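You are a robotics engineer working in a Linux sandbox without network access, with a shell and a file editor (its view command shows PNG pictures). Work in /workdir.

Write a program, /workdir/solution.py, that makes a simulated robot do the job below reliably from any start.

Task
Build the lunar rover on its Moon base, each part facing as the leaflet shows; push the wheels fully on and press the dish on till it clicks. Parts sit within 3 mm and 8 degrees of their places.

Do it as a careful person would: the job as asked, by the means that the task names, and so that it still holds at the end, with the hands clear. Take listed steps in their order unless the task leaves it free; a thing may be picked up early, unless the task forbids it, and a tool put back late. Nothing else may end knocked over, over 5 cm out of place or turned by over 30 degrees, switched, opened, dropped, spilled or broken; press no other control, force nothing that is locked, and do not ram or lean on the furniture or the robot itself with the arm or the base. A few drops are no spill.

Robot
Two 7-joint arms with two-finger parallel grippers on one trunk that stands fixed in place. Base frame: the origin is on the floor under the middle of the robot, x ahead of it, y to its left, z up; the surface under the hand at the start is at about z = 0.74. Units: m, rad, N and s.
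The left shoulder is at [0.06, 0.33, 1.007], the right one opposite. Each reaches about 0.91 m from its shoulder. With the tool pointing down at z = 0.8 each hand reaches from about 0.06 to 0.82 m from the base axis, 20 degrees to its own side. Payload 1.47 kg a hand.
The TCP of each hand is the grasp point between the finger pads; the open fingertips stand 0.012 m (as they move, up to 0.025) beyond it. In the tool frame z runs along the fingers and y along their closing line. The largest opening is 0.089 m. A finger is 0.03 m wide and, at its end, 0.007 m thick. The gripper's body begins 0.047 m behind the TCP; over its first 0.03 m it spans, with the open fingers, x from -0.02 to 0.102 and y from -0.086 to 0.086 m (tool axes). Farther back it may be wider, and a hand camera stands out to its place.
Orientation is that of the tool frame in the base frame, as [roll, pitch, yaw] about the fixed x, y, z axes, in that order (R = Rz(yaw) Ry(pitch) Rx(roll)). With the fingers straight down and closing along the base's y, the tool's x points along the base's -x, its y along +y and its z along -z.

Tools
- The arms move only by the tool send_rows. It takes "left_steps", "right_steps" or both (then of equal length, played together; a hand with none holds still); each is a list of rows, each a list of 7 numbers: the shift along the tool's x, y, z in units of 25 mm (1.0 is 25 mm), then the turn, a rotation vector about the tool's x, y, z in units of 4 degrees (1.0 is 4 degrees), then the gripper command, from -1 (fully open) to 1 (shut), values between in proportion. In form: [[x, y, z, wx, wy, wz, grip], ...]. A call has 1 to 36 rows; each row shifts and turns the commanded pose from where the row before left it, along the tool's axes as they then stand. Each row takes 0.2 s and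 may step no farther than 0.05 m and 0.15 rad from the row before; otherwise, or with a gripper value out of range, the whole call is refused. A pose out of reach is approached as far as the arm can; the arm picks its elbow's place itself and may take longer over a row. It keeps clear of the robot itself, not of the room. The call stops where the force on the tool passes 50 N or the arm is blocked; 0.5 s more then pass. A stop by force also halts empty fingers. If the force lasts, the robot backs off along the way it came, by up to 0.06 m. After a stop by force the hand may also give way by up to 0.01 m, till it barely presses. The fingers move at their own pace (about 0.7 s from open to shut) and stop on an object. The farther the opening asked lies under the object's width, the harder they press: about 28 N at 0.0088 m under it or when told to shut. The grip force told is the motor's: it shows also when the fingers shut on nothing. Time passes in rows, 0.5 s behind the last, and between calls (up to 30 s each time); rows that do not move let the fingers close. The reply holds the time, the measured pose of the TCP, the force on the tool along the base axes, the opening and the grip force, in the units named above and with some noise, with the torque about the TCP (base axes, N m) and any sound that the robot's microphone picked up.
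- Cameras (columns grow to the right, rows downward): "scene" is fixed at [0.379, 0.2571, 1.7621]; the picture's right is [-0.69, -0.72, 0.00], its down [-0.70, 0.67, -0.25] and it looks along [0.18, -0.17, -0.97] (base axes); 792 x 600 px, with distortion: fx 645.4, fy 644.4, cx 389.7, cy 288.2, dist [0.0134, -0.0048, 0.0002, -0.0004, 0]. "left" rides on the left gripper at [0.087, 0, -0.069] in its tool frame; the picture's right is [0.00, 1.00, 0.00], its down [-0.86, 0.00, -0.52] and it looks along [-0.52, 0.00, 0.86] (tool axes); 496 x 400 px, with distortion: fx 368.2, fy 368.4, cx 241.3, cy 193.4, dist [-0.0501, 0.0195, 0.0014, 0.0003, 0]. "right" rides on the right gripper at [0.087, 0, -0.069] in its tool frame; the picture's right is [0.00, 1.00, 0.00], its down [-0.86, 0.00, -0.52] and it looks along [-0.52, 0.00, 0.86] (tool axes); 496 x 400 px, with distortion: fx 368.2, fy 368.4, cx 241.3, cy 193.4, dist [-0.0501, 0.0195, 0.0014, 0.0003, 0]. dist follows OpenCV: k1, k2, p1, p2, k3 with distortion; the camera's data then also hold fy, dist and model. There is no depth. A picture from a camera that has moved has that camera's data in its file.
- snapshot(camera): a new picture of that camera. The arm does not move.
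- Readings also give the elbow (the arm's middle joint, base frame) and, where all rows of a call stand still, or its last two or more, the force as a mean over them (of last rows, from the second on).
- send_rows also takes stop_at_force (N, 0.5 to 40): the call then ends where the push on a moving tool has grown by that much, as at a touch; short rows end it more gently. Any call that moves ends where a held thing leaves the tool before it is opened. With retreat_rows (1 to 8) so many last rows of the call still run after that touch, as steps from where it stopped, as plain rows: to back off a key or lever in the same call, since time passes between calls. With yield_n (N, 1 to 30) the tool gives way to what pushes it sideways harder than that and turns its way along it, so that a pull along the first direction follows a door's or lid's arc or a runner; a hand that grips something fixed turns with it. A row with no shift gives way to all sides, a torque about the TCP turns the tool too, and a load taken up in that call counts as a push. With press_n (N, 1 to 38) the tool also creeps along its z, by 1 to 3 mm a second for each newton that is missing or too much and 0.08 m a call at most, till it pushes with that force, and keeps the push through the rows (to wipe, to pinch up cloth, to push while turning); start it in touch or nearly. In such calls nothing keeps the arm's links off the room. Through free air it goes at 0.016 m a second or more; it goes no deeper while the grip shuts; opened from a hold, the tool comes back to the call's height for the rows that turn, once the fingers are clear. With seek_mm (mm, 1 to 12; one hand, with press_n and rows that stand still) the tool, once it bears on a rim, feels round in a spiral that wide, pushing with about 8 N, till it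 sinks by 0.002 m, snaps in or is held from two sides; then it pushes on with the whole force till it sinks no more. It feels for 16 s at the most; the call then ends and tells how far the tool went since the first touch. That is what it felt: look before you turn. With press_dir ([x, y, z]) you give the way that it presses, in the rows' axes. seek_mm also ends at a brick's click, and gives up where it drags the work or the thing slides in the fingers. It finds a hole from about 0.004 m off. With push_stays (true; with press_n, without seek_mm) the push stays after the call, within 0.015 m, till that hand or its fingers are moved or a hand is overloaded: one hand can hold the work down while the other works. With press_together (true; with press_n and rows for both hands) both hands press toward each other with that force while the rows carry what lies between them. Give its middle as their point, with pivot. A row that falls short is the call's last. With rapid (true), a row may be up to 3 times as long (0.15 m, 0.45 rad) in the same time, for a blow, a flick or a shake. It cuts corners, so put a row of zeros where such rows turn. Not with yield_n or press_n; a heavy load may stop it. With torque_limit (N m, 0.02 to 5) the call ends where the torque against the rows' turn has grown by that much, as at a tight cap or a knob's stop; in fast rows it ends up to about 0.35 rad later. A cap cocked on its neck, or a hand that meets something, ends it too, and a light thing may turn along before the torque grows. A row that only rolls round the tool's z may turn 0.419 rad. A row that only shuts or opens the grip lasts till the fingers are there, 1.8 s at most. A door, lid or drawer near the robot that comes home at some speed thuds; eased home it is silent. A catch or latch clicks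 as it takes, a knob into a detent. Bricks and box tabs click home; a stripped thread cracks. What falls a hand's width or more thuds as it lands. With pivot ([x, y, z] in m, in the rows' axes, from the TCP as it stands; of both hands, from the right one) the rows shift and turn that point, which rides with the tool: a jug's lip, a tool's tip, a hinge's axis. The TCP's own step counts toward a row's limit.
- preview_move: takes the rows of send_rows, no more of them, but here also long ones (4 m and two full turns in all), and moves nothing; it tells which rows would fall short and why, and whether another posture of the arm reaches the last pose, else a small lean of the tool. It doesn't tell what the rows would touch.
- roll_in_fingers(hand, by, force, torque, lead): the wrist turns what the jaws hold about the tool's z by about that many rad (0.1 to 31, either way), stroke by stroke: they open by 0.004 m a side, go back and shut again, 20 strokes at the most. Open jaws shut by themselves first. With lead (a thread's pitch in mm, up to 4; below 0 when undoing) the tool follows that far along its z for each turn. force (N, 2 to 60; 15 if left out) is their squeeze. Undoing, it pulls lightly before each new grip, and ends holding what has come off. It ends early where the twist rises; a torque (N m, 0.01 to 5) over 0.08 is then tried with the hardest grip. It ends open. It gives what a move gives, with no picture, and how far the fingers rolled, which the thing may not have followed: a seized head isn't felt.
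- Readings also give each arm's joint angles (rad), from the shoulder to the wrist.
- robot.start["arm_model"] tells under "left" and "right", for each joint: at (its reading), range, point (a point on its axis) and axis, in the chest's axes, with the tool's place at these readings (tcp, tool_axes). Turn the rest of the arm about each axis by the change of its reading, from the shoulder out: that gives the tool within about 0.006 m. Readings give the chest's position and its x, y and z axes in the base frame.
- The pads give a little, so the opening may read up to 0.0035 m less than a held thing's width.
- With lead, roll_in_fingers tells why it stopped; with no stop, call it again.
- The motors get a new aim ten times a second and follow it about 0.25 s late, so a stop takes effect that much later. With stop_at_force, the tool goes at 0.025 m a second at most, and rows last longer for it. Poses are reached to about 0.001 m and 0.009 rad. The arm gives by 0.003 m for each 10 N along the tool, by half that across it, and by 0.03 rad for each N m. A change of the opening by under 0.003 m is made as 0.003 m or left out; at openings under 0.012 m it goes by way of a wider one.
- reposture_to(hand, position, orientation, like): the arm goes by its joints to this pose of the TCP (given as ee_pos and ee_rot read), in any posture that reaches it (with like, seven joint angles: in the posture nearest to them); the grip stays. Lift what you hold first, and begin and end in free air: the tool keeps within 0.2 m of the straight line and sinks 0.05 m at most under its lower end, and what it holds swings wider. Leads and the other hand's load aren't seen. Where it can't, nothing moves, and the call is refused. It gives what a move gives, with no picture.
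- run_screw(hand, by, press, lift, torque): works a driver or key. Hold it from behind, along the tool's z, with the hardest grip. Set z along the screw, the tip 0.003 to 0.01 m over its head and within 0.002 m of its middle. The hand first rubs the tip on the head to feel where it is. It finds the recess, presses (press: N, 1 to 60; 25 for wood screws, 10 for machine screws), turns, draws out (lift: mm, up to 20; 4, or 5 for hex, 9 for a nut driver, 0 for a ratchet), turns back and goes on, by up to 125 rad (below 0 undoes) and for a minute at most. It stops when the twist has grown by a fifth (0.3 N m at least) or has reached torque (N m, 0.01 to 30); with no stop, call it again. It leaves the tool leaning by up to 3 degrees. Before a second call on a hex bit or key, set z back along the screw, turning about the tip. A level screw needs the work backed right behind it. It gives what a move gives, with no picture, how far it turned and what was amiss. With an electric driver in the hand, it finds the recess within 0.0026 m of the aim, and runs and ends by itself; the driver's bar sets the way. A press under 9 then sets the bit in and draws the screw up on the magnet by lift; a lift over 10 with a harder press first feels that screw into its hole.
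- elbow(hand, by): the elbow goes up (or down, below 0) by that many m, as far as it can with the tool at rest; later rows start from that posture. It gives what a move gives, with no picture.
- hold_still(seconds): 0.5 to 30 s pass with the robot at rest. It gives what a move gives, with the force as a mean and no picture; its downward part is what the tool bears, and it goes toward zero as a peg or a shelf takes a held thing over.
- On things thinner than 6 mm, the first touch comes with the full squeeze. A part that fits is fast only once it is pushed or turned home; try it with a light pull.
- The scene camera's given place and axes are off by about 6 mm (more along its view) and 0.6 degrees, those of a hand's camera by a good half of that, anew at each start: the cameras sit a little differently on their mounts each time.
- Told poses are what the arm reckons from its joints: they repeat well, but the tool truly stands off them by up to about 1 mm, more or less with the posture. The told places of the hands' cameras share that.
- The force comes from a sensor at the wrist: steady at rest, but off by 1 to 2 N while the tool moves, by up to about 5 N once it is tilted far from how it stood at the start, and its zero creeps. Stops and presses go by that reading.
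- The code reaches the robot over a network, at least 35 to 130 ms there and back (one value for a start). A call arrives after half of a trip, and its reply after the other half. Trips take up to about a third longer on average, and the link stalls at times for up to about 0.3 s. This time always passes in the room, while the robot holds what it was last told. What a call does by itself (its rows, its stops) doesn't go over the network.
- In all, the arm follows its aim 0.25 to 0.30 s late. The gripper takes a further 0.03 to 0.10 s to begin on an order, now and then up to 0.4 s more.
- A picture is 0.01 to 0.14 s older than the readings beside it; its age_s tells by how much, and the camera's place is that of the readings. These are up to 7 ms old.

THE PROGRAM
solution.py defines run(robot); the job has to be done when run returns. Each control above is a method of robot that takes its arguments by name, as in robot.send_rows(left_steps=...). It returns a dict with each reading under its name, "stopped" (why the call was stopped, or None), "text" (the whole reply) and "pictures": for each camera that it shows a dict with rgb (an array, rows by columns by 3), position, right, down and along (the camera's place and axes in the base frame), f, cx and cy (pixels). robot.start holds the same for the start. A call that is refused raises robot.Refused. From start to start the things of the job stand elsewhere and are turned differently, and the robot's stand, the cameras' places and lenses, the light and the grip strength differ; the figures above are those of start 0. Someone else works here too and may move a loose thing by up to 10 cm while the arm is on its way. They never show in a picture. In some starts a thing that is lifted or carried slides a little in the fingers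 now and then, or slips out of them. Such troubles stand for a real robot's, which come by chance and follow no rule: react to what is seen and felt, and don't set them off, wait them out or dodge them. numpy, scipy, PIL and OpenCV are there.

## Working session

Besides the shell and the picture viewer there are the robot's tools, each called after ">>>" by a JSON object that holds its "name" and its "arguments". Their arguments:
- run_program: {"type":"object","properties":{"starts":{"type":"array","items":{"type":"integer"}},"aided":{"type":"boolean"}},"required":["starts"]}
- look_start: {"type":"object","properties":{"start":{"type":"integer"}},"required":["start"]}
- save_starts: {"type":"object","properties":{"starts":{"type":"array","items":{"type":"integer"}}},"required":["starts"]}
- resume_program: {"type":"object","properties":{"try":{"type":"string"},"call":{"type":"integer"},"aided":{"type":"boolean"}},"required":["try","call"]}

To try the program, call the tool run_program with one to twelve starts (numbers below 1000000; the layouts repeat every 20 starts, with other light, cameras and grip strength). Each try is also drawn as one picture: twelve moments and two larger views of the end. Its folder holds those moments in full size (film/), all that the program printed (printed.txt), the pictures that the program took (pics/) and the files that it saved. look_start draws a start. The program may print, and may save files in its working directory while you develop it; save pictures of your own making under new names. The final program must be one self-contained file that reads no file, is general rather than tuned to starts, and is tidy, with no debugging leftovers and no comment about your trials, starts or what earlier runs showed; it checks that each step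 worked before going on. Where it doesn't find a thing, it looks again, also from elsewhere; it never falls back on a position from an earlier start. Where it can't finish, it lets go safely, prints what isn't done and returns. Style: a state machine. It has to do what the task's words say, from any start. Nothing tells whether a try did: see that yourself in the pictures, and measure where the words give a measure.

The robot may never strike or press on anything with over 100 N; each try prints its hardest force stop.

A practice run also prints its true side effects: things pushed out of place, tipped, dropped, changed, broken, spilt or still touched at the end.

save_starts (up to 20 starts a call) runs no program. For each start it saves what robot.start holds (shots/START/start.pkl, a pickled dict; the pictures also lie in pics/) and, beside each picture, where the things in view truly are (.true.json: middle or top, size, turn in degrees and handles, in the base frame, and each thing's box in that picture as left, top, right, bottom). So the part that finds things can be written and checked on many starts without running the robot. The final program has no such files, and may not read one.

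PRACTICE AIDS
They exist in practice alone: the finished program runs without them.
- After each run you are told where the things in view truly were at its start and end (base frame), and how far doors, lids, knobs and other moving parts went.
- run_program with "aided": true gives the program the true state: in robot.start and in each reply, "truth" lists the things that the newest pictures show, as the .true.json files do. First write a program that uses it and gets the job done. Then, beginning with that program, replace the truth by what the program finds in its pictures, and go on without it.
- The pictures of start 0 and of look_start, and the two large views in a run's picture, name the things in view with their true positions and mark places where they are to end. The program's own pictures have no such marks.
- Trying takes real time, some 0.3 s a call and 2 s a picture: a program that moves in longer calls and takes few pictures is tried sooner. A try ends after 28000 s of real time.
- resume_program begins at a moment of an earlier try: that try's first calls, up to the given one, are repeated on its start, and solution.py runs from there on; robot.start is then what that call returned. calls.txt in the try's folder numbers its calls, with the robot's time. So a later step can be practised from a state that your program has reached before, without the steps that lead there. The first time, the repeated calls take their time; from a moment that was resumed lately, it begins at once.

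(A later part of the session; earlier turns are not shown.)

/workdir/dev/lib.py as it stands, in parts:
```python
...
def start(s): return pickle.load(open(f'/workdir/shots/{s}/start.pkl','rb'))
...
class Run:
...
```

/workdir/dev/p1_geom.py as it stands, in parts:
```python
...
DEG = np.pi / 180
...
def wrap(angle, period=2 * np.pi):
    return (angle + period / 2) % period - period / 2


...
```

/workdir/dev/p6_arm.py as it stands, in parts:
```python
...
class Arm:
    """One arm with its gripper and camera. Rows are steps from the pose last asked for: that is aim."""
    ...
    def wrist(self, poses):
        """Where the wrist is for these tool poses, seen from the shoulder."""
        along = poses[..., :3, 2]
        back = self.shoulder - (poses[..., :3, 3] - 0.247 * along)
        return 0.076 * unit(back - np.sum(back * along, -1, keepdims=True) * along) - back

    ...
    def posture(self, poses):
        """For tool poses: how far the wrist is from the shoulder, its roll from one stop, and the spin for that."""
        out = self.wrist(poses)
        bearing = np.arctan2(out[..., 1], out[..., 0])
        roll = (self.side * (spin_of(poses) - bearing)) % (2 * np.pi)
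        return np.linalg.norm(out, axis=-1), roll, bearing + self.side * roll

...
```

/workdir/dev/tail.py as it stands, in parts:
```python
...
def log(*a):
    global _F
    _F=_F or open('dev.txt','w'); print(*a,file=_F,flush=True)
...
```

>>> {"name": "run_program", "arguments": {"starts": [12,22,26,30,33,35], "aided": true}}

```text
start 12: the program ran to its end; ended at 210 s after 154 calls; force stops 0; side effects: rv chassis is still touched; picture: runs/014_start12/film.png
truly, at the start (base frame, m): moon base middle [0.505, 0.021, 0.756], turned 57.0 degrees; rover chassis middle [0.537, 0.319, 0.77], turned -90.0 degrees; rover wheel middle [0.445, -0.19, 0.77], turned -114.0 degrees; orange fender middle [0.535, -0.193, 0.758], turned -90.0 degrees; rover wheel middle [0.445, -0.24, 0.77], turned -114.0 degrees; orange fender middle [0.535, -0.266, 0.758], turned -90.0 degrees; rover wheel middle [0.445, -0.29, 0.77], turned -114.0 degrees; orange fender middle [0.63, -0.193, 0.758], turned -90.0 degrees; rover wheel middle [0.445, -0.34, 0.77], turned -114.0 degrees; orange fender middle [0.63, -0.266, 0.758], turned -90.0 degrees; blue rover seat middle [0.525, 0.207, 0.767], turned -90.0 degrees; blue rover seat middle [0.59, 0.207, 0.767], turned -90.0 degrees; black console middle [0.465, 0.21, 0.764], turned -90.0 degrees; gold camera middle [0.654, 0.207, 0.763], turned -90.0 degrees; antenna mast middle [0.64, -0.343, 0.777], turned -90.0 degrees; gold dish antenna middle [0.573, -0.342, 0.761], turned -19.0 degrees
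truly, at the end (base frame, m): moon base middle [0.505, 0.021, 0.756], turned 57.0 degrees; rover chassis middle [0.511, 0.017, 0.782], turned 57.0 degrees; rover wheel middle [0.445, -0.19, 0.77], turned -130.0 degrees; orange fender middle [0.535, -0.193, 0.758], turned -90.0 degrees; rover wheel middle [0.445, -0.24, 0.77], turned -130.0 degrees; rover wheel middle [0.445, -0.29, 0.77], turned -130.0 degrees; orange fender middle [0.63, -0.193, 0.758], turned -90.0 degrees; blue rover seat middle [0.525, 0.207, 0.767], turned -90.0 degrees; blue rover seat middle [0.59, 0.207, 0.767], turned -90.0 degrees; black console middle [0.465, 0.21, 0.764], turned -90.0 degrees; gold camera middle [0.654, 0.207, 0.763], turned -90.0 degrees; gold dish antenna middle [0.643, -0.343, 0.819], turned -120.0 degrees; teal rover tray middle [0.54, 0.285, 0.745], turned -90.0 degrees; cream rover tray middle [0.54, -0.265, 0.755], turned -90.0 degrees; rover leaflet middle [0.837, 0.196, 0.873], turned -83.0 degrees
SNAP 2.7@61.4 ['24.6@60.9', '25.8@60.9', '26.4@59.7snap']
BREAK ['40.7+29.6', '40.7+29.6', '42.5+31.3']
real 239 s, calls 154, pics 16

start 22: the program ran to its end; ended at 187 s after 145 calls; force stops 1, the hardest at 50 N; side effects: rv chassis broken; picture: runs/014_start22/film.png
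truly, at the start (base frame, m): moon base middle [0.503, 0.07, 0.756], turned 13.0 degrees; rover chassis middle [0.512, 0.377, 0.77], turned -88.0 degrees; rover wheel middle [0.445, -0.14, 0.77], turned -106.0 degrees; orange fender middle [0.535, -0.143, 0.758], turned -90.0 degrees; rover wheel middle [0.445, -0.19, 0.77], turned -106.0 degrees; orange fender middle [0.535, -0.216, 0.758], turned -90.0 degrees; rover wheel middle [0.445, -0.24, 0.77], turned -106.0 degrees; orange fender middle [0.63, -0.143, 0.758], turned -90.0 degrees; rover wheel middle [0.445, -0.29, 0.77], turned -106.0 degrees; orange fender middle [0.63, -0.216, 0.758], turned -90.0 degrees; blue rover seat middle [0.504, 0.265, 0.767], turned -88.0 degrees; blue rover seat middle [0.569, 0.268, 0.767], turned -88.0 degrees; black console middle [0.444, 0.265, 0.764], turned -88.0 degrees; gold camera middle [0.633, 0.27, 0.763], turned -88.0 degrees; antenna mast middle [0.64, -0.293, 0.777], turned -90.0 degrees; gold dish antenna middle [0.545, -0.291, 0.761], turned -90.0 degrees
truly, at the end (base frame, m): moon base middle [0.503, 0.07, 0.756], turned 13.0 degrees; rover chassis middle [-8.452, 8.239, -59.974], turned 12.0 degrees; rover wheel middle [0.445, -0.14, 0.77], turned -129.0 degrees; orange fender middle [0.535, -0.143, 0.758], turned -90.0 degrees; rover wheel middle [0.445, -0.19, 0.771], turned -180.0 degrees; orange fender middle [0.535, -0.216, 0.758], turned -90.0 degrees; rover wheel middle [0.445, -0.24, 0.771], turned -180.0 degrees; orange fender middle [0.63, -0.143, 0.758], turned -90.0 degrees; rover wheel middle [0.445, -0.29, 0.771], turned -180.0 degrees; orange fender middle [0.63, -0.216, 0.758], turned -90.0 degrees; blue rover seat middle [0.504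, 0.265, 0.767], turned -88.0 degrees; blue rover seat middle [0.569, 0.268, 0.767], turned -88.0 degrees; gold camera middle [0.633, 0.27, 0.763], turned -88.0 degrees; antenna mast middle [0.641, -0.293, 0.777], turned -90.0 degrees; gold dish antenna middle [0.641, -0.293, 0.819], turned -74.0 degrees; teal rover tray middle [0.516, 0.344, 0.745], turned -88.0 degrees
SNAP 2.6@62.7 ['14.1@62.5', '15.6@62.4', '15.8@61.2snap']
BREAK ['38.7+35.1', '40.9+35.0', '-1.0+-1.4crash']
real 208 s, calls 145, pics 16

start 26: the program ran to its end; ended at 153 s after 101 calls; force stops 0; side effects: none; picture: runs/014_start26/film.png
truly, at the start (base frame, m): moon base middle [0.482, -0.015, 0.756], turned 105.0 degrees; rover chassis middle [0.475, 0.283, 0.77], turned -91.0 degrees; rover wheel middle [0.394, -0.257, 0.77], turned -97.0 degrees; orange fender middle [0.484, -0.256, 0.758], turned -88.0 degrees; rover wheel middle [0.396, -0.307, 0.77], turned -97.0 degrees; orange fender middle [0.487, -0.329, 0.758], turned -88.0 degrees; rover wheel middle [0.398, -0.357, 0.77], turned -97.0 degrees; orange fender middle [0.579, -0.252, 0.758], turned -88.0 degrees; rover wheel middle [0.4, -0.407, 0.77], turned -97.0 degrees; orange fender middle [0.569, -0.326, 0.759], turned -38.0 degrees; blue rover seat middle [0.46, 0.172, 0.767], turned -91.0 degrees; blue rover seat middle [0.525, 0.17, 0.767], turned -91.0 degrees; black console middle [0.4, 0.176, 0.764], turned -91.0 degrees; gold camera middle [0.589, 0.168, 0.763], turned -91.0 degrees; antenna mast middle [0.595, -0.402, 0.777], turned -88.0 degrees; gold dish antenna middle [0.5, -0.404, 0.761], turned -88.0 degrees
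truly, at the end (base frame, m): moon base middle [0.482, -0.015, 0.756], turned 105.0 degrees; rover chassis middle [0.489, -0.013, 0.782], turned 106.0 degrees; rover wheel middle [0.394, -0.257, 0.77], turned -97.0 degrees; orange fender middle [0.484, -0.256, 0.758], turned -88.0 degrees; rover wheel middle [0.396, -0.307, 0.77], turned -97.0 degrees; orange fender middle [0.487, -0.329, 0.758], turned -88.0 degrees; rover wheel middle [0.398, -0.357, 0.77], turned -97.0 degrees; orange fender middle [0.579, -0.252, 0.758], turned -88.0 degrees; rover wheel middle [0.4, -0.407, 0.77], turned -97.0 degrees; orange fender middle [0.569, -0.326, 0.759], turned -38.0 degrees; blue rover seat middle [0.46, 0.172, 0.767], turned -91.0 degrees; blue rover seat middle [0.525, 0.17, 0.767], turned -91.0 degrees; black console middle [0.4, 0.176, 0.764], turned -91.0 degrees; gold camera middle [0.589, 0.168, 0.763], turned -91.0 degrees; antenna mast middle [0.595, -0.402, 0.777], turned -88.0 degrees; gold dish antenna middle [0.5, -0.404, 0.761], turned -88.0 degrees
dish: the hand didn't get there
dish: the hand didn't get there
dish: the hand didn't get there
dish: the hand didn't get there
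real 140 s, calls 101, pics 23

start 30: the program ran to its end; ended at 151 s after 94 calls; force stops 0; side effects: none; picture: runs/014_start30/film.png
truly, at the start (base frame, m): moon base middle [0.441, 0.004, 0.756], turned -81.0 degrees; rover chassis middle [0.415, 0.32, 0.77], turned -87.0 degrees; rover wheel middle [0.345, -0.19, 0.77], turned -111.0 degrees; orange fender middle [0.435, -0.193, 0.758], turned -90.0 degrees; rover wheel middle [0.345, -0.24, 0.77], turned -111.0 degrees; orange fender middle [0.435, -0.266, 0.758], turned -90.0 degrees; rover wheel middle [0.345, -0.29, 0.77], turned -111.0 degrees; orange fender middle [0.53, -0.193, 0.758], turned -90.0 degrees; rover wheel middle [0.345, -0.34, 0.77], turned -111.0 degrees; orange fender middle [0.53, -0.266, 0.758], turned -90.0 degrees; blue rover seat middle [0.407, 0.207, 0.767], turned -87.0 degrees; blue rover seat middle [0.472, 0.21, 0.767], turned -87.0 degrees; black console middle [0.347, 0.207, 0.764], turned -87.0 degrees; gold camera middle [0.537, 0.213, 0.763], turned -87.0 degrees; antenna mast middle [0.54, -0.343, 0.777], turned -90.0 degrees; gold dish antenna middle [0.47, -0.329, 0.761], turned -173.0 degrees
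truly, at the end (base frame, m): moon base middle [0.441, 0.004, 0.756], turned -81.0 degrees; rover chassis middle [0.434, 0.003, 0.782], turned -81.0 degrees; rover wheel middle [0.345, -0.19, 0.77], turned -111.0 degrees; orange fender middle [0.435, -0.193, 0.758], turned -90.0 degrees; rover wheel middle [0.345, -0.24, 0.77], turned -111.0 degrees; orange fender middle [0.435, -0.266, 0.758], turned -90.0 degrees; rover wheel middle [0.345, -0.29, 0.77], turned -111.0 degrees; orange fender middle [0.53, -0.193, 0.758], turned -90.0 degrees; rover wheel middle [0.345, -0.34, 0.77], turned -111.0 degrees; orange fender middle [0.53, -0.266, 0.758], turned -90.0 degrees; blue rover seat middle [0.407, 0.207, 0.767], turned -87.0 degrees; blue rover seat middle [0.472, 0.21, 0.767], turned -87.0 degrees; gold camera middle [0.537, 0.213, 0.763], turned -87.0 degrees; antenna mast middle [0.54, -0.343, 0.777], turned -90.0 degrees; gold dish antenna middle [0.47, -0.329, 0.761], turned -173.0 degrees; cream rover tray middle [0.44, -0.265, 0.755], turned -90.0 degrees
dish: the hand didn't get there
dish: the hand didn't get there
dish: the hand didn't get there
dish: the hand didn't get there
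real 141 s, calls 94, pics 23

start 33: the program ran to its end; ended at 152 s after 131 calls; force stops 0; side effects: rv chassis is still touched; picture: runs/014_start33/film.png
truly, at the start (base frame, m): moon base middle [0.52, 0.039, 0.756], turned -81.0 degrees; rover chassis middle [0.528, 0.354, 0.77], turned -94.0 degrees; rover wheel middle [0.445, -0.14, 0.77], turned -107.0 degrees; orange fender middle [0.535, -0.143, 0.758], turned -90.0 degrees; rover wheel middle [0.445, -0.19, 0.77], turned -107.0 degrees; orange fender middle [0.535, -0.216, 0.758], turned -90.0 degrees; rover wheel middle [0.445, -0.24, 0.77], turned -107.0 degrees; orange fender middle [0.63, -0.143, 0.758], turned -90.0 degrees; rover wheel middle [0.445, -0.29, 0.77], turned -107.0 degrees; orange fender middle [0.63, -0.216, 0.758], turned -90.0 degrees; blue rover seat middle [0.508, 0.243, 0.767], turned -94.0 degrees; blue rover seat middle [0.572, 0.238, 0.767], turned -94.0 degrees; black console middle [0.448, 0.25, 0.764], turned -94.0 degrees; gold camera middle [0.637, 0.234, 0.763], turned -94.0 degrees; antenna mast middle [0.64, -0.293, 0.777], turned -90.0 degrees; gold dish antenna middle [0.537, -0.313, 0.761], turned -112.0 degrees
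truly, at the end (base frame, m): moon base middle [0.519, 0.04, 0.756], turned -81.0 degrees; rover chassis middle [0.511, 0.038, 0.795], turned -81.0 degrees; rover wheel middle [0.445, -0.14, 0.77], turned -107.0 degrees; orange fender middle [0.535, -0.143, 0.758], turned -90.0 degrees; rover wheel middle [0.445, -0.19, 0.77], turned -107.0 degrees; orange fender middle [0.535, -0.216, 0.758], turned -90.0 degrees; rover wheel middle [0.445, -0.24, 0.77], turned -107.0 degrees; orange fender middle [0.63, -0.143, 0.758], turned -90.0 degrees; rover wheel middle [0.445, -0.29, 0.77], turned -107.0 degrees; orange fender middle [0.63, -0.216, 0.758], turned -90.0 degrees; blue rover seat middle [0.508, 0.243, 0.767], turned -94.0 degrees; blue rover seat middle [0.572, 0.238, 0.767], turned -94.0 degrees; black console middle [0.448, 0.25, 0.764], turned -94.0 degrees; gold camera middle [0.637, 0.234, 0.763], turned -94.0 degrees; cream rover tray middle [0.54, -0.215, 0.755], turned -90.0 degrees; teal rover tray middle [0.528, 0.32, 0.745], turned -94.0 degrees
chassis: didn't go on
chassis: didn't go on
chassis: didn't go on
chassis: didn't go on
real 177 s, calls 131, pics 20

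start 35: the program ran to its end; ended at 114 s after 101 calls; force stops 0; side effects: rv chassis is still touched; picture: runs/014_start35/film.png
truly, at the start (base frame, m): moon base middle [0.525, 0.037, 0.756], turned -104.0 degrees; rover chassis middle [0.519, 0.368, 0.77], turned 85.0 degrees; rover wheel middle [0.452, -0.148, 0.77], turned -112.0 degrees; orange fender middle [0.541, -0.16, 0.758], turned -95.0 degrees; rover wheel middle [0.447, -0.198, 0.77], turned -112.0 degrees; orange fender middle [0.534, -0.232, 0.758], turned -95.0 degrees; rover wheel middle [0.442, -0.248, 0.77], turned -112.0 degrees; orange fender middle [0.636, -0.169, 0.758], turned -95.0 degrees; rover wheel middle [0.438, -0.298, 0.77], turned -112.0 degrees; orange fender middle [0.629, -0.241, 0.758], turned -95.0 degrees; blue rover seat middle [0.535, 0.237, 0.767], turned -86.0 degrees; blue rover seat middle [0.599, 0.242, 0.767], turned -86.0 degrees; black console middle [0.475, 0.235, 0.764], turned -86.0 degrees; gold camera middle [0.664, 0.247, 0.763], turned -86.0 degrees; antenna mast middle [0.631, -0.319, 0.777], turned -95.0 degrees; gold dish antenna middle [0.537, -0.308, 0.761], turned -95.0 degrees
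truly, at the end (base frame, m): moon base middle [0.525, 0.037, 0.756], turned -104.0 degrees; rover chassis middle [0.519, 0.04, 0.796], turned -104.0 degrees; rover wheel middle [0.452, -0.148, 0.77], turned -112.0 degrees; orange fender middle [0.541, -0.16, 0.758], turned -95.0 degrees; rover wheel middle [0.447, -0.198, 0.77], turned -112.0 degrees; orange fender middle [0.534, -0.232, 0.758], turned -95.0 degrees; rover wheel middle [0.442, -0.248, 0.77], turned -112.0 degrees; orange fender middle [0.636, -0.169, 0.758], turned -95.0 degrees; rover wheel middle [0.438, -0.298, 0.77], turned -112.0 degrees; orange fender middle [0.629, -0.241, 0.758], turned -95.0 degrees; blue rover seat middle [0.535, 0.237, 0.767], turned -86.0 degrees; blue rover seat middle [0.599, 0.242, 0.767], turned -86.0 degrees; black console middle [0.475, 0.235, 0.764], turned -86.0 degrees; gold camera middle [0.664, 0.247, 0.763], turned -86.0 degrees; antenna mast middle [0.631, -0.319, 0.777], turned -95.0 degrees; gold dish antenna middle [0.537, -0.308, 0.761], turned -95.0 degrees
chassis: didn't go on
chassis: didn't go on
chassis: didn't go on
chassis: met something on the way down
real 140 s, calls 101, pics 18
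```

```bash
cd /workdir
for s in 26 30; do grep -n -A4 -m2 "SHORT\|APPROACH dish" runs/014_start$s/dev.txt | cut -c1-220 | head -14; done; for s in 33 35; do cut -c1-130 runs/014_start$s/dev.txt | head -48; done
```

```text
6:   SHORT right [  9.4 -94.6  -9.2] [ 0.5  3.  21. ] [-1.382 -2.018  0.538  2.421  1.216  2.423  2.843] ut of reach, approached as far as the arm can: row 14 (row 14: the arm would meet the robot's body; short by 0.032 
7-right joints allow a turn about the tool's z of: [0.175, 0.0]
8-chest position: [-0.0001, -0.0002, 1.0069]
9-chest axes: [[1.0, 0.0, 0.0], [0.0, 1.0, 0.0], [0.0, 0.0, 1.0]]
10-#25 t43 r38 ALIGN chassis 
--
35:#54 t0 r72 APPROACH dish right [ 500. -404.  744.] cost 11.8 w12 lean 0/0 roll 78/65
36-   SHORT right [ 158.3 -109.4  -91.2] [ -5.8  -1.4 -42.6] [-1.663 -2.018  0.829  2.484  1.381  2.32   3.06 ] proached as far as the arm can: row 7 (row 7: joint 2, 7 at its end (1 is at the shoulder); short by 0.011 m
37-right joints allow a turn about the tool's z of: [0.0, -6.283]
38-chest position: [-0.0001, -0.0002, 1.0069]
39-chest axes: [[1.0, 0.0, 0.0], [0.0, 1.0, -0.0001], [0.0, 0.0001, 1.0]]
6:   SHORT right [  12.6 -128.6  -11.1] [ 0.8  4.1 29.2] [-1.398 -2.019  0.476  2.487  1.079  2.459  2.775] out of reach, approached as far as the arm can: row 13 (row 13: the arm would meet the robot's body; short by 0.
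7-right joints allow a turn about the tool's z of: [0.175, 0.0]
8-chest position: [0.0001, -0.0001, 1.0071]
9-chest axes: [[1.0, 0.0, 0.0], [0.0, 1.0, 0.0], [0.0, 0.0, 1.0]]
10-#24 t40 r38 ALIGN chassis 
--
29:#47 t0 r67 APPROACH dish right [ 470. -329.  744.] cost 10.8 w12 lean 0/0 roll 173/73
30-   SHORT right [-153.1 -166.1 -139.7] [  -9.6    5.2 -135.4] [-1.431 -2.019  0.578  2.522  1.133  2.409  3.06 ] reach, approached as far as the arm can: row 5 (row 5: joint 2, 7 at its end (1 is at the shoulder); shor
31-right joints allow a turn about the tool's z of: [0.0, -0.175]
32-chest position: [0.0001, -0.0001, 1.0071]
33-chest axes: [[1.0, 0.0, 0.0], [0.0, 1.0, 0.0], [0.0, 0.0, 1.0]]
#0 t0 r0 SURVEY  
#12 t0 r14 CHOOSE  
#12 t0 r14 APPROACH chassis left [535. 353. 744.] cost 1.1 w85 lean 0/0 roll 173/222
#16 t0 r23 GRASP chassis 
#22 t0 r31 CARRY chassis 
#24 t43 r39 ALIGN chassis 
   v6 measure_held sup 0.63 moved [ 0.  -0.   0.1] [-0.   0.1  0. ]
   v7 measure_host sup 0.57 moved [-0.2  0.2 -0. ] [-0.   0.   0.1]
   v7 measure_host sup 0.50 moved [-0.6 -0.2 -0.9] [ 0.1 -0.1  0.3]
   v8 measure_held sup 0.63 moved [ 0.  -0.   0.1] [-0.   0.1  0. ]
   v9 measure_host sup 0.52 moved [-0.2  0.  -0. ] [0. 0. 0.]
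   v9 measure_host sup 0.52 moved [-0.2  0.1 -0.6] [-0.1 -0.  -0.1]
#37 t56 r57 INSERT chassis 
   #38 t61 l 20 {'stop_at_force': 2.5} [0.5142, 0.0386, 0.7896] F [-0.2, 0.2, 0.2] o 0.0847 stopped in row 19 (left hand): force 
   #39 t62 l 1  [0.5142, 0.0386, 0.7896] F [-0.1, 0.3, 0.2] o 0.0847  
   #40 t62 l 1  [0.5142, 0.0385, 0.7895] F [-0.9, 0.3, 2.3] o 0.0847  
   #41 t63 l 1  [0.5136, 0.039, 0.7895] F [0.3, -0.2, 2.8] o 0.0847  
   #42 t64 l 1  [0.5136, 0.039, 0.7895] F [0.1, -0.3, 3.0] o 0.0847  
   #43 t65 l 1  [0.5136, 0.039, 0.7895] F [0.2, -0.3, 3.1] o 0.0847  
   #44 t66 l 1  [0.5136, 0.039, 0.7895] F [0.1, -0.1, 3.3] o 0.0847  
   #45 t67 l 1  [0.5136, 0.0389, 0.7895] F [0.7, 0.3, 3.1] o 0.0847  
   #46 t68 l 1  [0.5136, 0.0387, 0.7895] F [0.4, -0.4, 3.2] o 0.0847  
!! SETBACK didn't go on
#47 t70 r73 ALIGN chassis 
   v10 measure_held sup 0.64 moved [ 0.1 -0.   0.1] [-0.   0.2  0. ]
   v11 measure_host sup 0.51 moved [-0.  -0.4 -0. ] [-0.  0.  0.]
   v11 measure_host sup 0.49 moved [-0.4  0.  -0.4] [-0.1 -0.   0.1]
#52 t74 r80 INSERT chassis 
   #53 t78 l 19 {'stop_at_force': 2.5} [0.5142, 0.0387, 0.7897] F [-0.2, 0.4, 0.3] o 0.0847 stopped in row 18 (left hand): force 
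   #54 t79 l 1  [0.5142, 0.0387, 0.7897] F [0.0, 0.4, 0.2] o 0.0847  
   #55 t80 l 1  [0.5142, 0.0387, 0.7896] F [-1.7, 0.8, 2.8] o 0.0847  
   #56 t81 l 1  [0.5137, 0.0391, 0.7897] F [-0.2, 0.1, 3.4] o 0.0847  
   #57 t82 l 1  [0.5136, 0.039, 0.7897] F [0.4, 0.2, 3.1] o 0.0847  
   #58 t83 l 1  [0.5136, 0.039, 0.7897] F [0.4, 0.0, 5.3] o 0.0847  
   #59 t84 l 1  [0.5137, 0.0389, 0.7897] F [1.9, -0.1, 1.9] o 0.0847  
   #60 t85 l 1  [0.5138, 0.0388, 0.7897] F [-1.3, 0.2, 5.2] o 0.0847  
   #61 t86 l 1  [0.5138, 0.0387, 0.7897] F [-1.4, 0.5, 5.5] o 0.0847  
!! SETBACK didn't go on
#62 t88 r96 ALIGN chassis 
   v12 measure_held sup 0.63 moved [ 0.1 -0.   0.1] [-0.   0.3  0. ]
   v13 measure_host sup 0.51 moved [-0.1 -0.4 -0. ] [-0.  0. -0.]
   v13 measure_host sup 0.50 moved [-0.  -0.4 -0.2] [-0.1  0.  -0. ]
   v14 measure_held sup 0.63 moved [ 0.1 -0.   0.1] [-0.   0.2  0. ]
   v15 measure_host sup 0.52 moved [-0.2 -0.2  0. ] [0. 0. 0.]
   v15 measure_host sup 0.53 moved [-0.2 -0.5 -0.3] [-0.1  0.1 -0. ]
#75 t99 r113 INSERT chassis 
   #76 t101 l 20 {'stop_at_force': 2.5} [0.5146, 0.0382, 0.8032] F [-0.9, 0.6, -0.4] o 0.0847 stopped in row 5 (left hand): force 
   #77 t102 l 1  [0.5142, 0.0392, 0.8028] F [0.0, 0.7, -1.2] o 0.0847  
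#0 t0 r0 SURVEY  
#12 t0 r14 CHOOSE  
#12 t0 r14 APPROACH chassis left [512. 369. 744.] cost 1.7 w85 lean 0/0 roll 170/18
#16 t0 r23 GRASP chassis 
#21 t0 r31 CARRY chassis 
#23 t44 r41 ALIGN chassis 
   v6 measure_held sup 0.63 moved [-0.  -0.  -0.1] [ 0.2 -0.1  0. ]
   v7 measure_host sup 0.47 moved [ 2.1 -1.5 -0.1] [-0.  -0.1 -0.2]
   v7 measure_host sup 0.66 moved [ 0.5 -0.5 -1.5] [0.1 0.  0.1]
   v8 measure_held sup 0.63 moved [-0.  -0.  -0.1] [ 0.2 -0.1  0. ]
   v9 measure_host sup 0.45 moved [ 1.7 -1.2 -0. ] [ 0.  -0.  -0.1]
   v9 measure_host sup 0.63 moved [ 2.1 -0.7 -0.8] [ 0.3 -0.1 -0.2]
#34 t55 r56 INSERT chassis 
   #35 t56 l 19 {'stop_at_force': 2.5} [0.5201, 0.039, 0.8043] F [0.1, 0.1, -1.2] o 0.0848 stopped in row 3 (left hand): force 
   #36 t57 l 1  [0.5202, 0.039, 0.8035] F [-1.1, 1.1, 1.3] o 0.0848  
   #37 t58 l 1  [0.5201, 0.039, 0.8034] F [-1.7, 0.7, 1.6] o 0.0848  
   #38 t59 l 1  [0.5195, 0.039, 0.803] F [-1.0, -0.4, 2.7] o 0.0848  
   #39 t59 l 1  [0.5195, 0.039, 0.803] F [-1.0, -0.5, 3.0] o 0.0848  
   #40 t60 l 1  [0.519, 0.0389, 0.8028] F [0.7, -1.7, 1.3] o 0.0848  
   #41 t61 l 1  [0.5183, 0.0388, 0.8] F [-1.5, -1.9, -0.7] o 0.0848  
   #42 t62 l 1  [0.5183, 0.0388, 0.7998] F [-0.7, -1.2, -0.5] o 0.0848  
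   #43 t63 l 1  [0.5184, 0.0388, 0.7988] F [-1.6, 0.7, -1.4] o 0.0848  
   #44 t64 l 1  [0.5183, 0.0388, 0.7986] F [-1.3, 0.4, -1.3] o 0.0848  
   #45 t64 l 1  [0.5182, 0.038, 0.7973] F [0.3, 0.2, -1.3] o 0.0848  
   #46 t65 l 1  [0.5177, 0.0383, 0.7953] F [0.0, 0.0, -1.7] o 0.0848  
   #47 t66 l 1  [0.5176, 0.0384, 0.7934] F [0.1, -0.3, -1.2] o 0.0848  
   #48 t67 l 1  [0.5176, 0.0386, 0.7916] F [0.1, 0.1, -1.3] o 0.0848  
   #49 t68 l 1  [0.5182, 0.0384, 0.7892] F [-0.1, 0.2, -0.4] o 0.0848  
   #50 t69 l 1  [0.518, 0.0385, 0.7892] F [0.3, 0.1, -0.8] o 0.0848  
   #51 t70 l 1  [0.5181, 0.0384, 0.7891] F [0.0, 0.4, 2.0] o 0.0848  
   #52 t70 l 1  [0.5182, 0.0384, 0.7891] F [-0.9, 0.6, 4.4] o 0.0848  
   #53 t71 l 1  [0.5181, 0.0385, 0.7892] F [0.3, -0.1, 3.8] o 0.0848  
   #54 t72 l 1  [0.5181, 0.0385, 0.7892] F [0.1, -0.4, 3.8] o 0.0848  
   #55 t73 l 1  [0.5182, 0.0384, 0.7891] F [-0.8, 0.8, 4.4] o 0.0848  
   #56 t74 l 1  [0.5181, 0.0385, 0.7892] F [-0.3, 0.1, 4.1] o 0.0848  
   #57 t75 l 1  [0.5181, 0.0385, 0.7892] F [0.1, -0.4, 3.6] o 0.0848  
!! SETBACK didn't go on
#58 t77 r82 ALIGN chassis 
   v10 measure_held sup 0.62 moved [-0.  -0.  -0.2] [ 0.2 -0.1  0. ]
   v11 measure_host sup 0.43 moved [ 1.7 -1.2 -0. ] [ 0.  -0.  -0.1]
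   v11 measure_host sup 0.64 moved [ 1.6 -1.  -0.5] [ 0.2 -0.1 -0.1]
   v12 measure_held sup 0.62 moved [-0.  -0.  -0.2] [ 0.2 -0.1  0. ]
   v13 measure_host sup 0.44 moved [ 1.9 -1.  -0.1] [ 0.  -0.  -0.2]
   v13 measure_host sup 0.64 moved [ 1.7 -1.  -0.5] [ 0.1 -0.1 -0.2]
#69 t86 r99 INSERT chassis 
   #70 t88 l 20 {'stop_at_force': 2.5} [0.5199, 0.0396, 0.8037] F [-0.9, -0.6, 0.0] o 0.0848 stopped in row 4 (left hand): force 
   #71 t88 l 1  [0.5199, 0.0397, 0.8038] F [-2.3, -1.3, 0.1] o 0.0848  
   #72 t89 l 1  [0.5201, 0.0397, 0.8039] F [-1.7, -0.6, 1.9] o 0.0848  
```

```bash
cd /workdir/dev; python3 - <<'E'
from lib import *
st=start(12)
for n in('left','right'):
    m=st['arm_model'][n]; print(n,[np.round(j['range'],2).tolist() for j in (m['joints'] if isinstance(m,dict) else m)])
class R: start=st
A={n:Arm(R,n) for n in('left','right')}
r=Run('011')
for i,v in enumerate(r.log['views']):
    if i<8 or i%5==3:
        a=A[v['cam']]; w=a.wrist(v['tool']); s,roll,_=a.posture(v['tool'])
        print(i,v['cam'][0],v['tool'][:3,3].round(2),'rad %.2f bear %.2f roll %3.0f'%(np.hypot(*w[:2]),np.arctan2(w[1],w[0]),roll/DEG),v['joints'].round(2),'j7 err %.0f'%(wrap(v['joints'][6]-(roll-np.pi))/DEG))
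E
grep -h "SHORT" ../runs/014_start26/dev.txt | head -2 | cut -c100-600
```

```text
43] ut of reach, approached as far as the arm can: row 14 (row 14: the arm would meet the robot's body; short by 0.032 m and 0.122 rad)
   3.06 ] proached as far as the arm can: row 7 (row 7: joint 2, 7 at its end (1 is at the shoulder); short by 0.011 m and 0.052 rad)Traceback (most recent call last):
  File "<stdin>", line 4, in <module>
KeyError: 'joints'
```

```bash
cd /workdir; ls dev runs 2>/dev/null; wc -l dev/*.py
```

```text
dev:
ba.py
build.sh
c12.pkl
e1.py
e2.py
e3.py
e4.py
e5.py
fit12.pkl
fit12.py
fit5.py
fitall.pkl
fitall.py
fitfing.py
lib.py
mont.py
offfit.py
ortho.py
p1_geom.py
p2_models.py
p3_view.py
p4_fit.py
p6_arm.py
p7_plan.py
p8_build.py
pmodels.py
show.py
show12.py
stub.py
t_cal.py
t_fing.py
t_plan.py
t_press.py
tail.py
x1.py
x2.py
x3.py
x4.py
xhead.py
xlib.py

runs:
002_start19
003_start12
004_start12
005_start12
006_start12
007_start2
008_start2
009_start2
010_start2
011_start12
012_start12
013_start12
014_start12
014_start22
014_start26
014_start30
014_start33
014_start35
    64 dev/ba.py
    14 dev/e1.py
    28 dev/e2.py
    34 dev/e3.py
    19 dev/e4.py
    27 dev/e5.py
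    11 dev/fit12.py
    17 dev/fit5.py
    39 dev/fitall.py
    31 dev/fitfing.py
    48 dev/lib.py
    18 dev/mont.py
    80 dev/offfit.py
    29 dev/ortho.py
   191 dev/p1_geom.py
   213 dev/p2_models.py
    97 dev/p3_view.py
   101 dev/p4_fit.py
   156 dev/p6_arm.py
   199 dev/p7_plan.py
   443 dev/p8_build.py
   103 dev/pmodels.py
     6 dev/show.py
    10 dev/show12.py
    18 dev/stub.py
     9 dev/t_cal.py
    13 dev/t_fing.py
    23 dev/t_plan.py
    13 dev/t_press.py
   100 dev/tail.py
    20 dev/x1.py
    29 dev/x2.py
    30 dev/x3.py
    38 dev/x4.py
    22 dev/xhead.py
    79 dev/xlib.py
  2372 total
```

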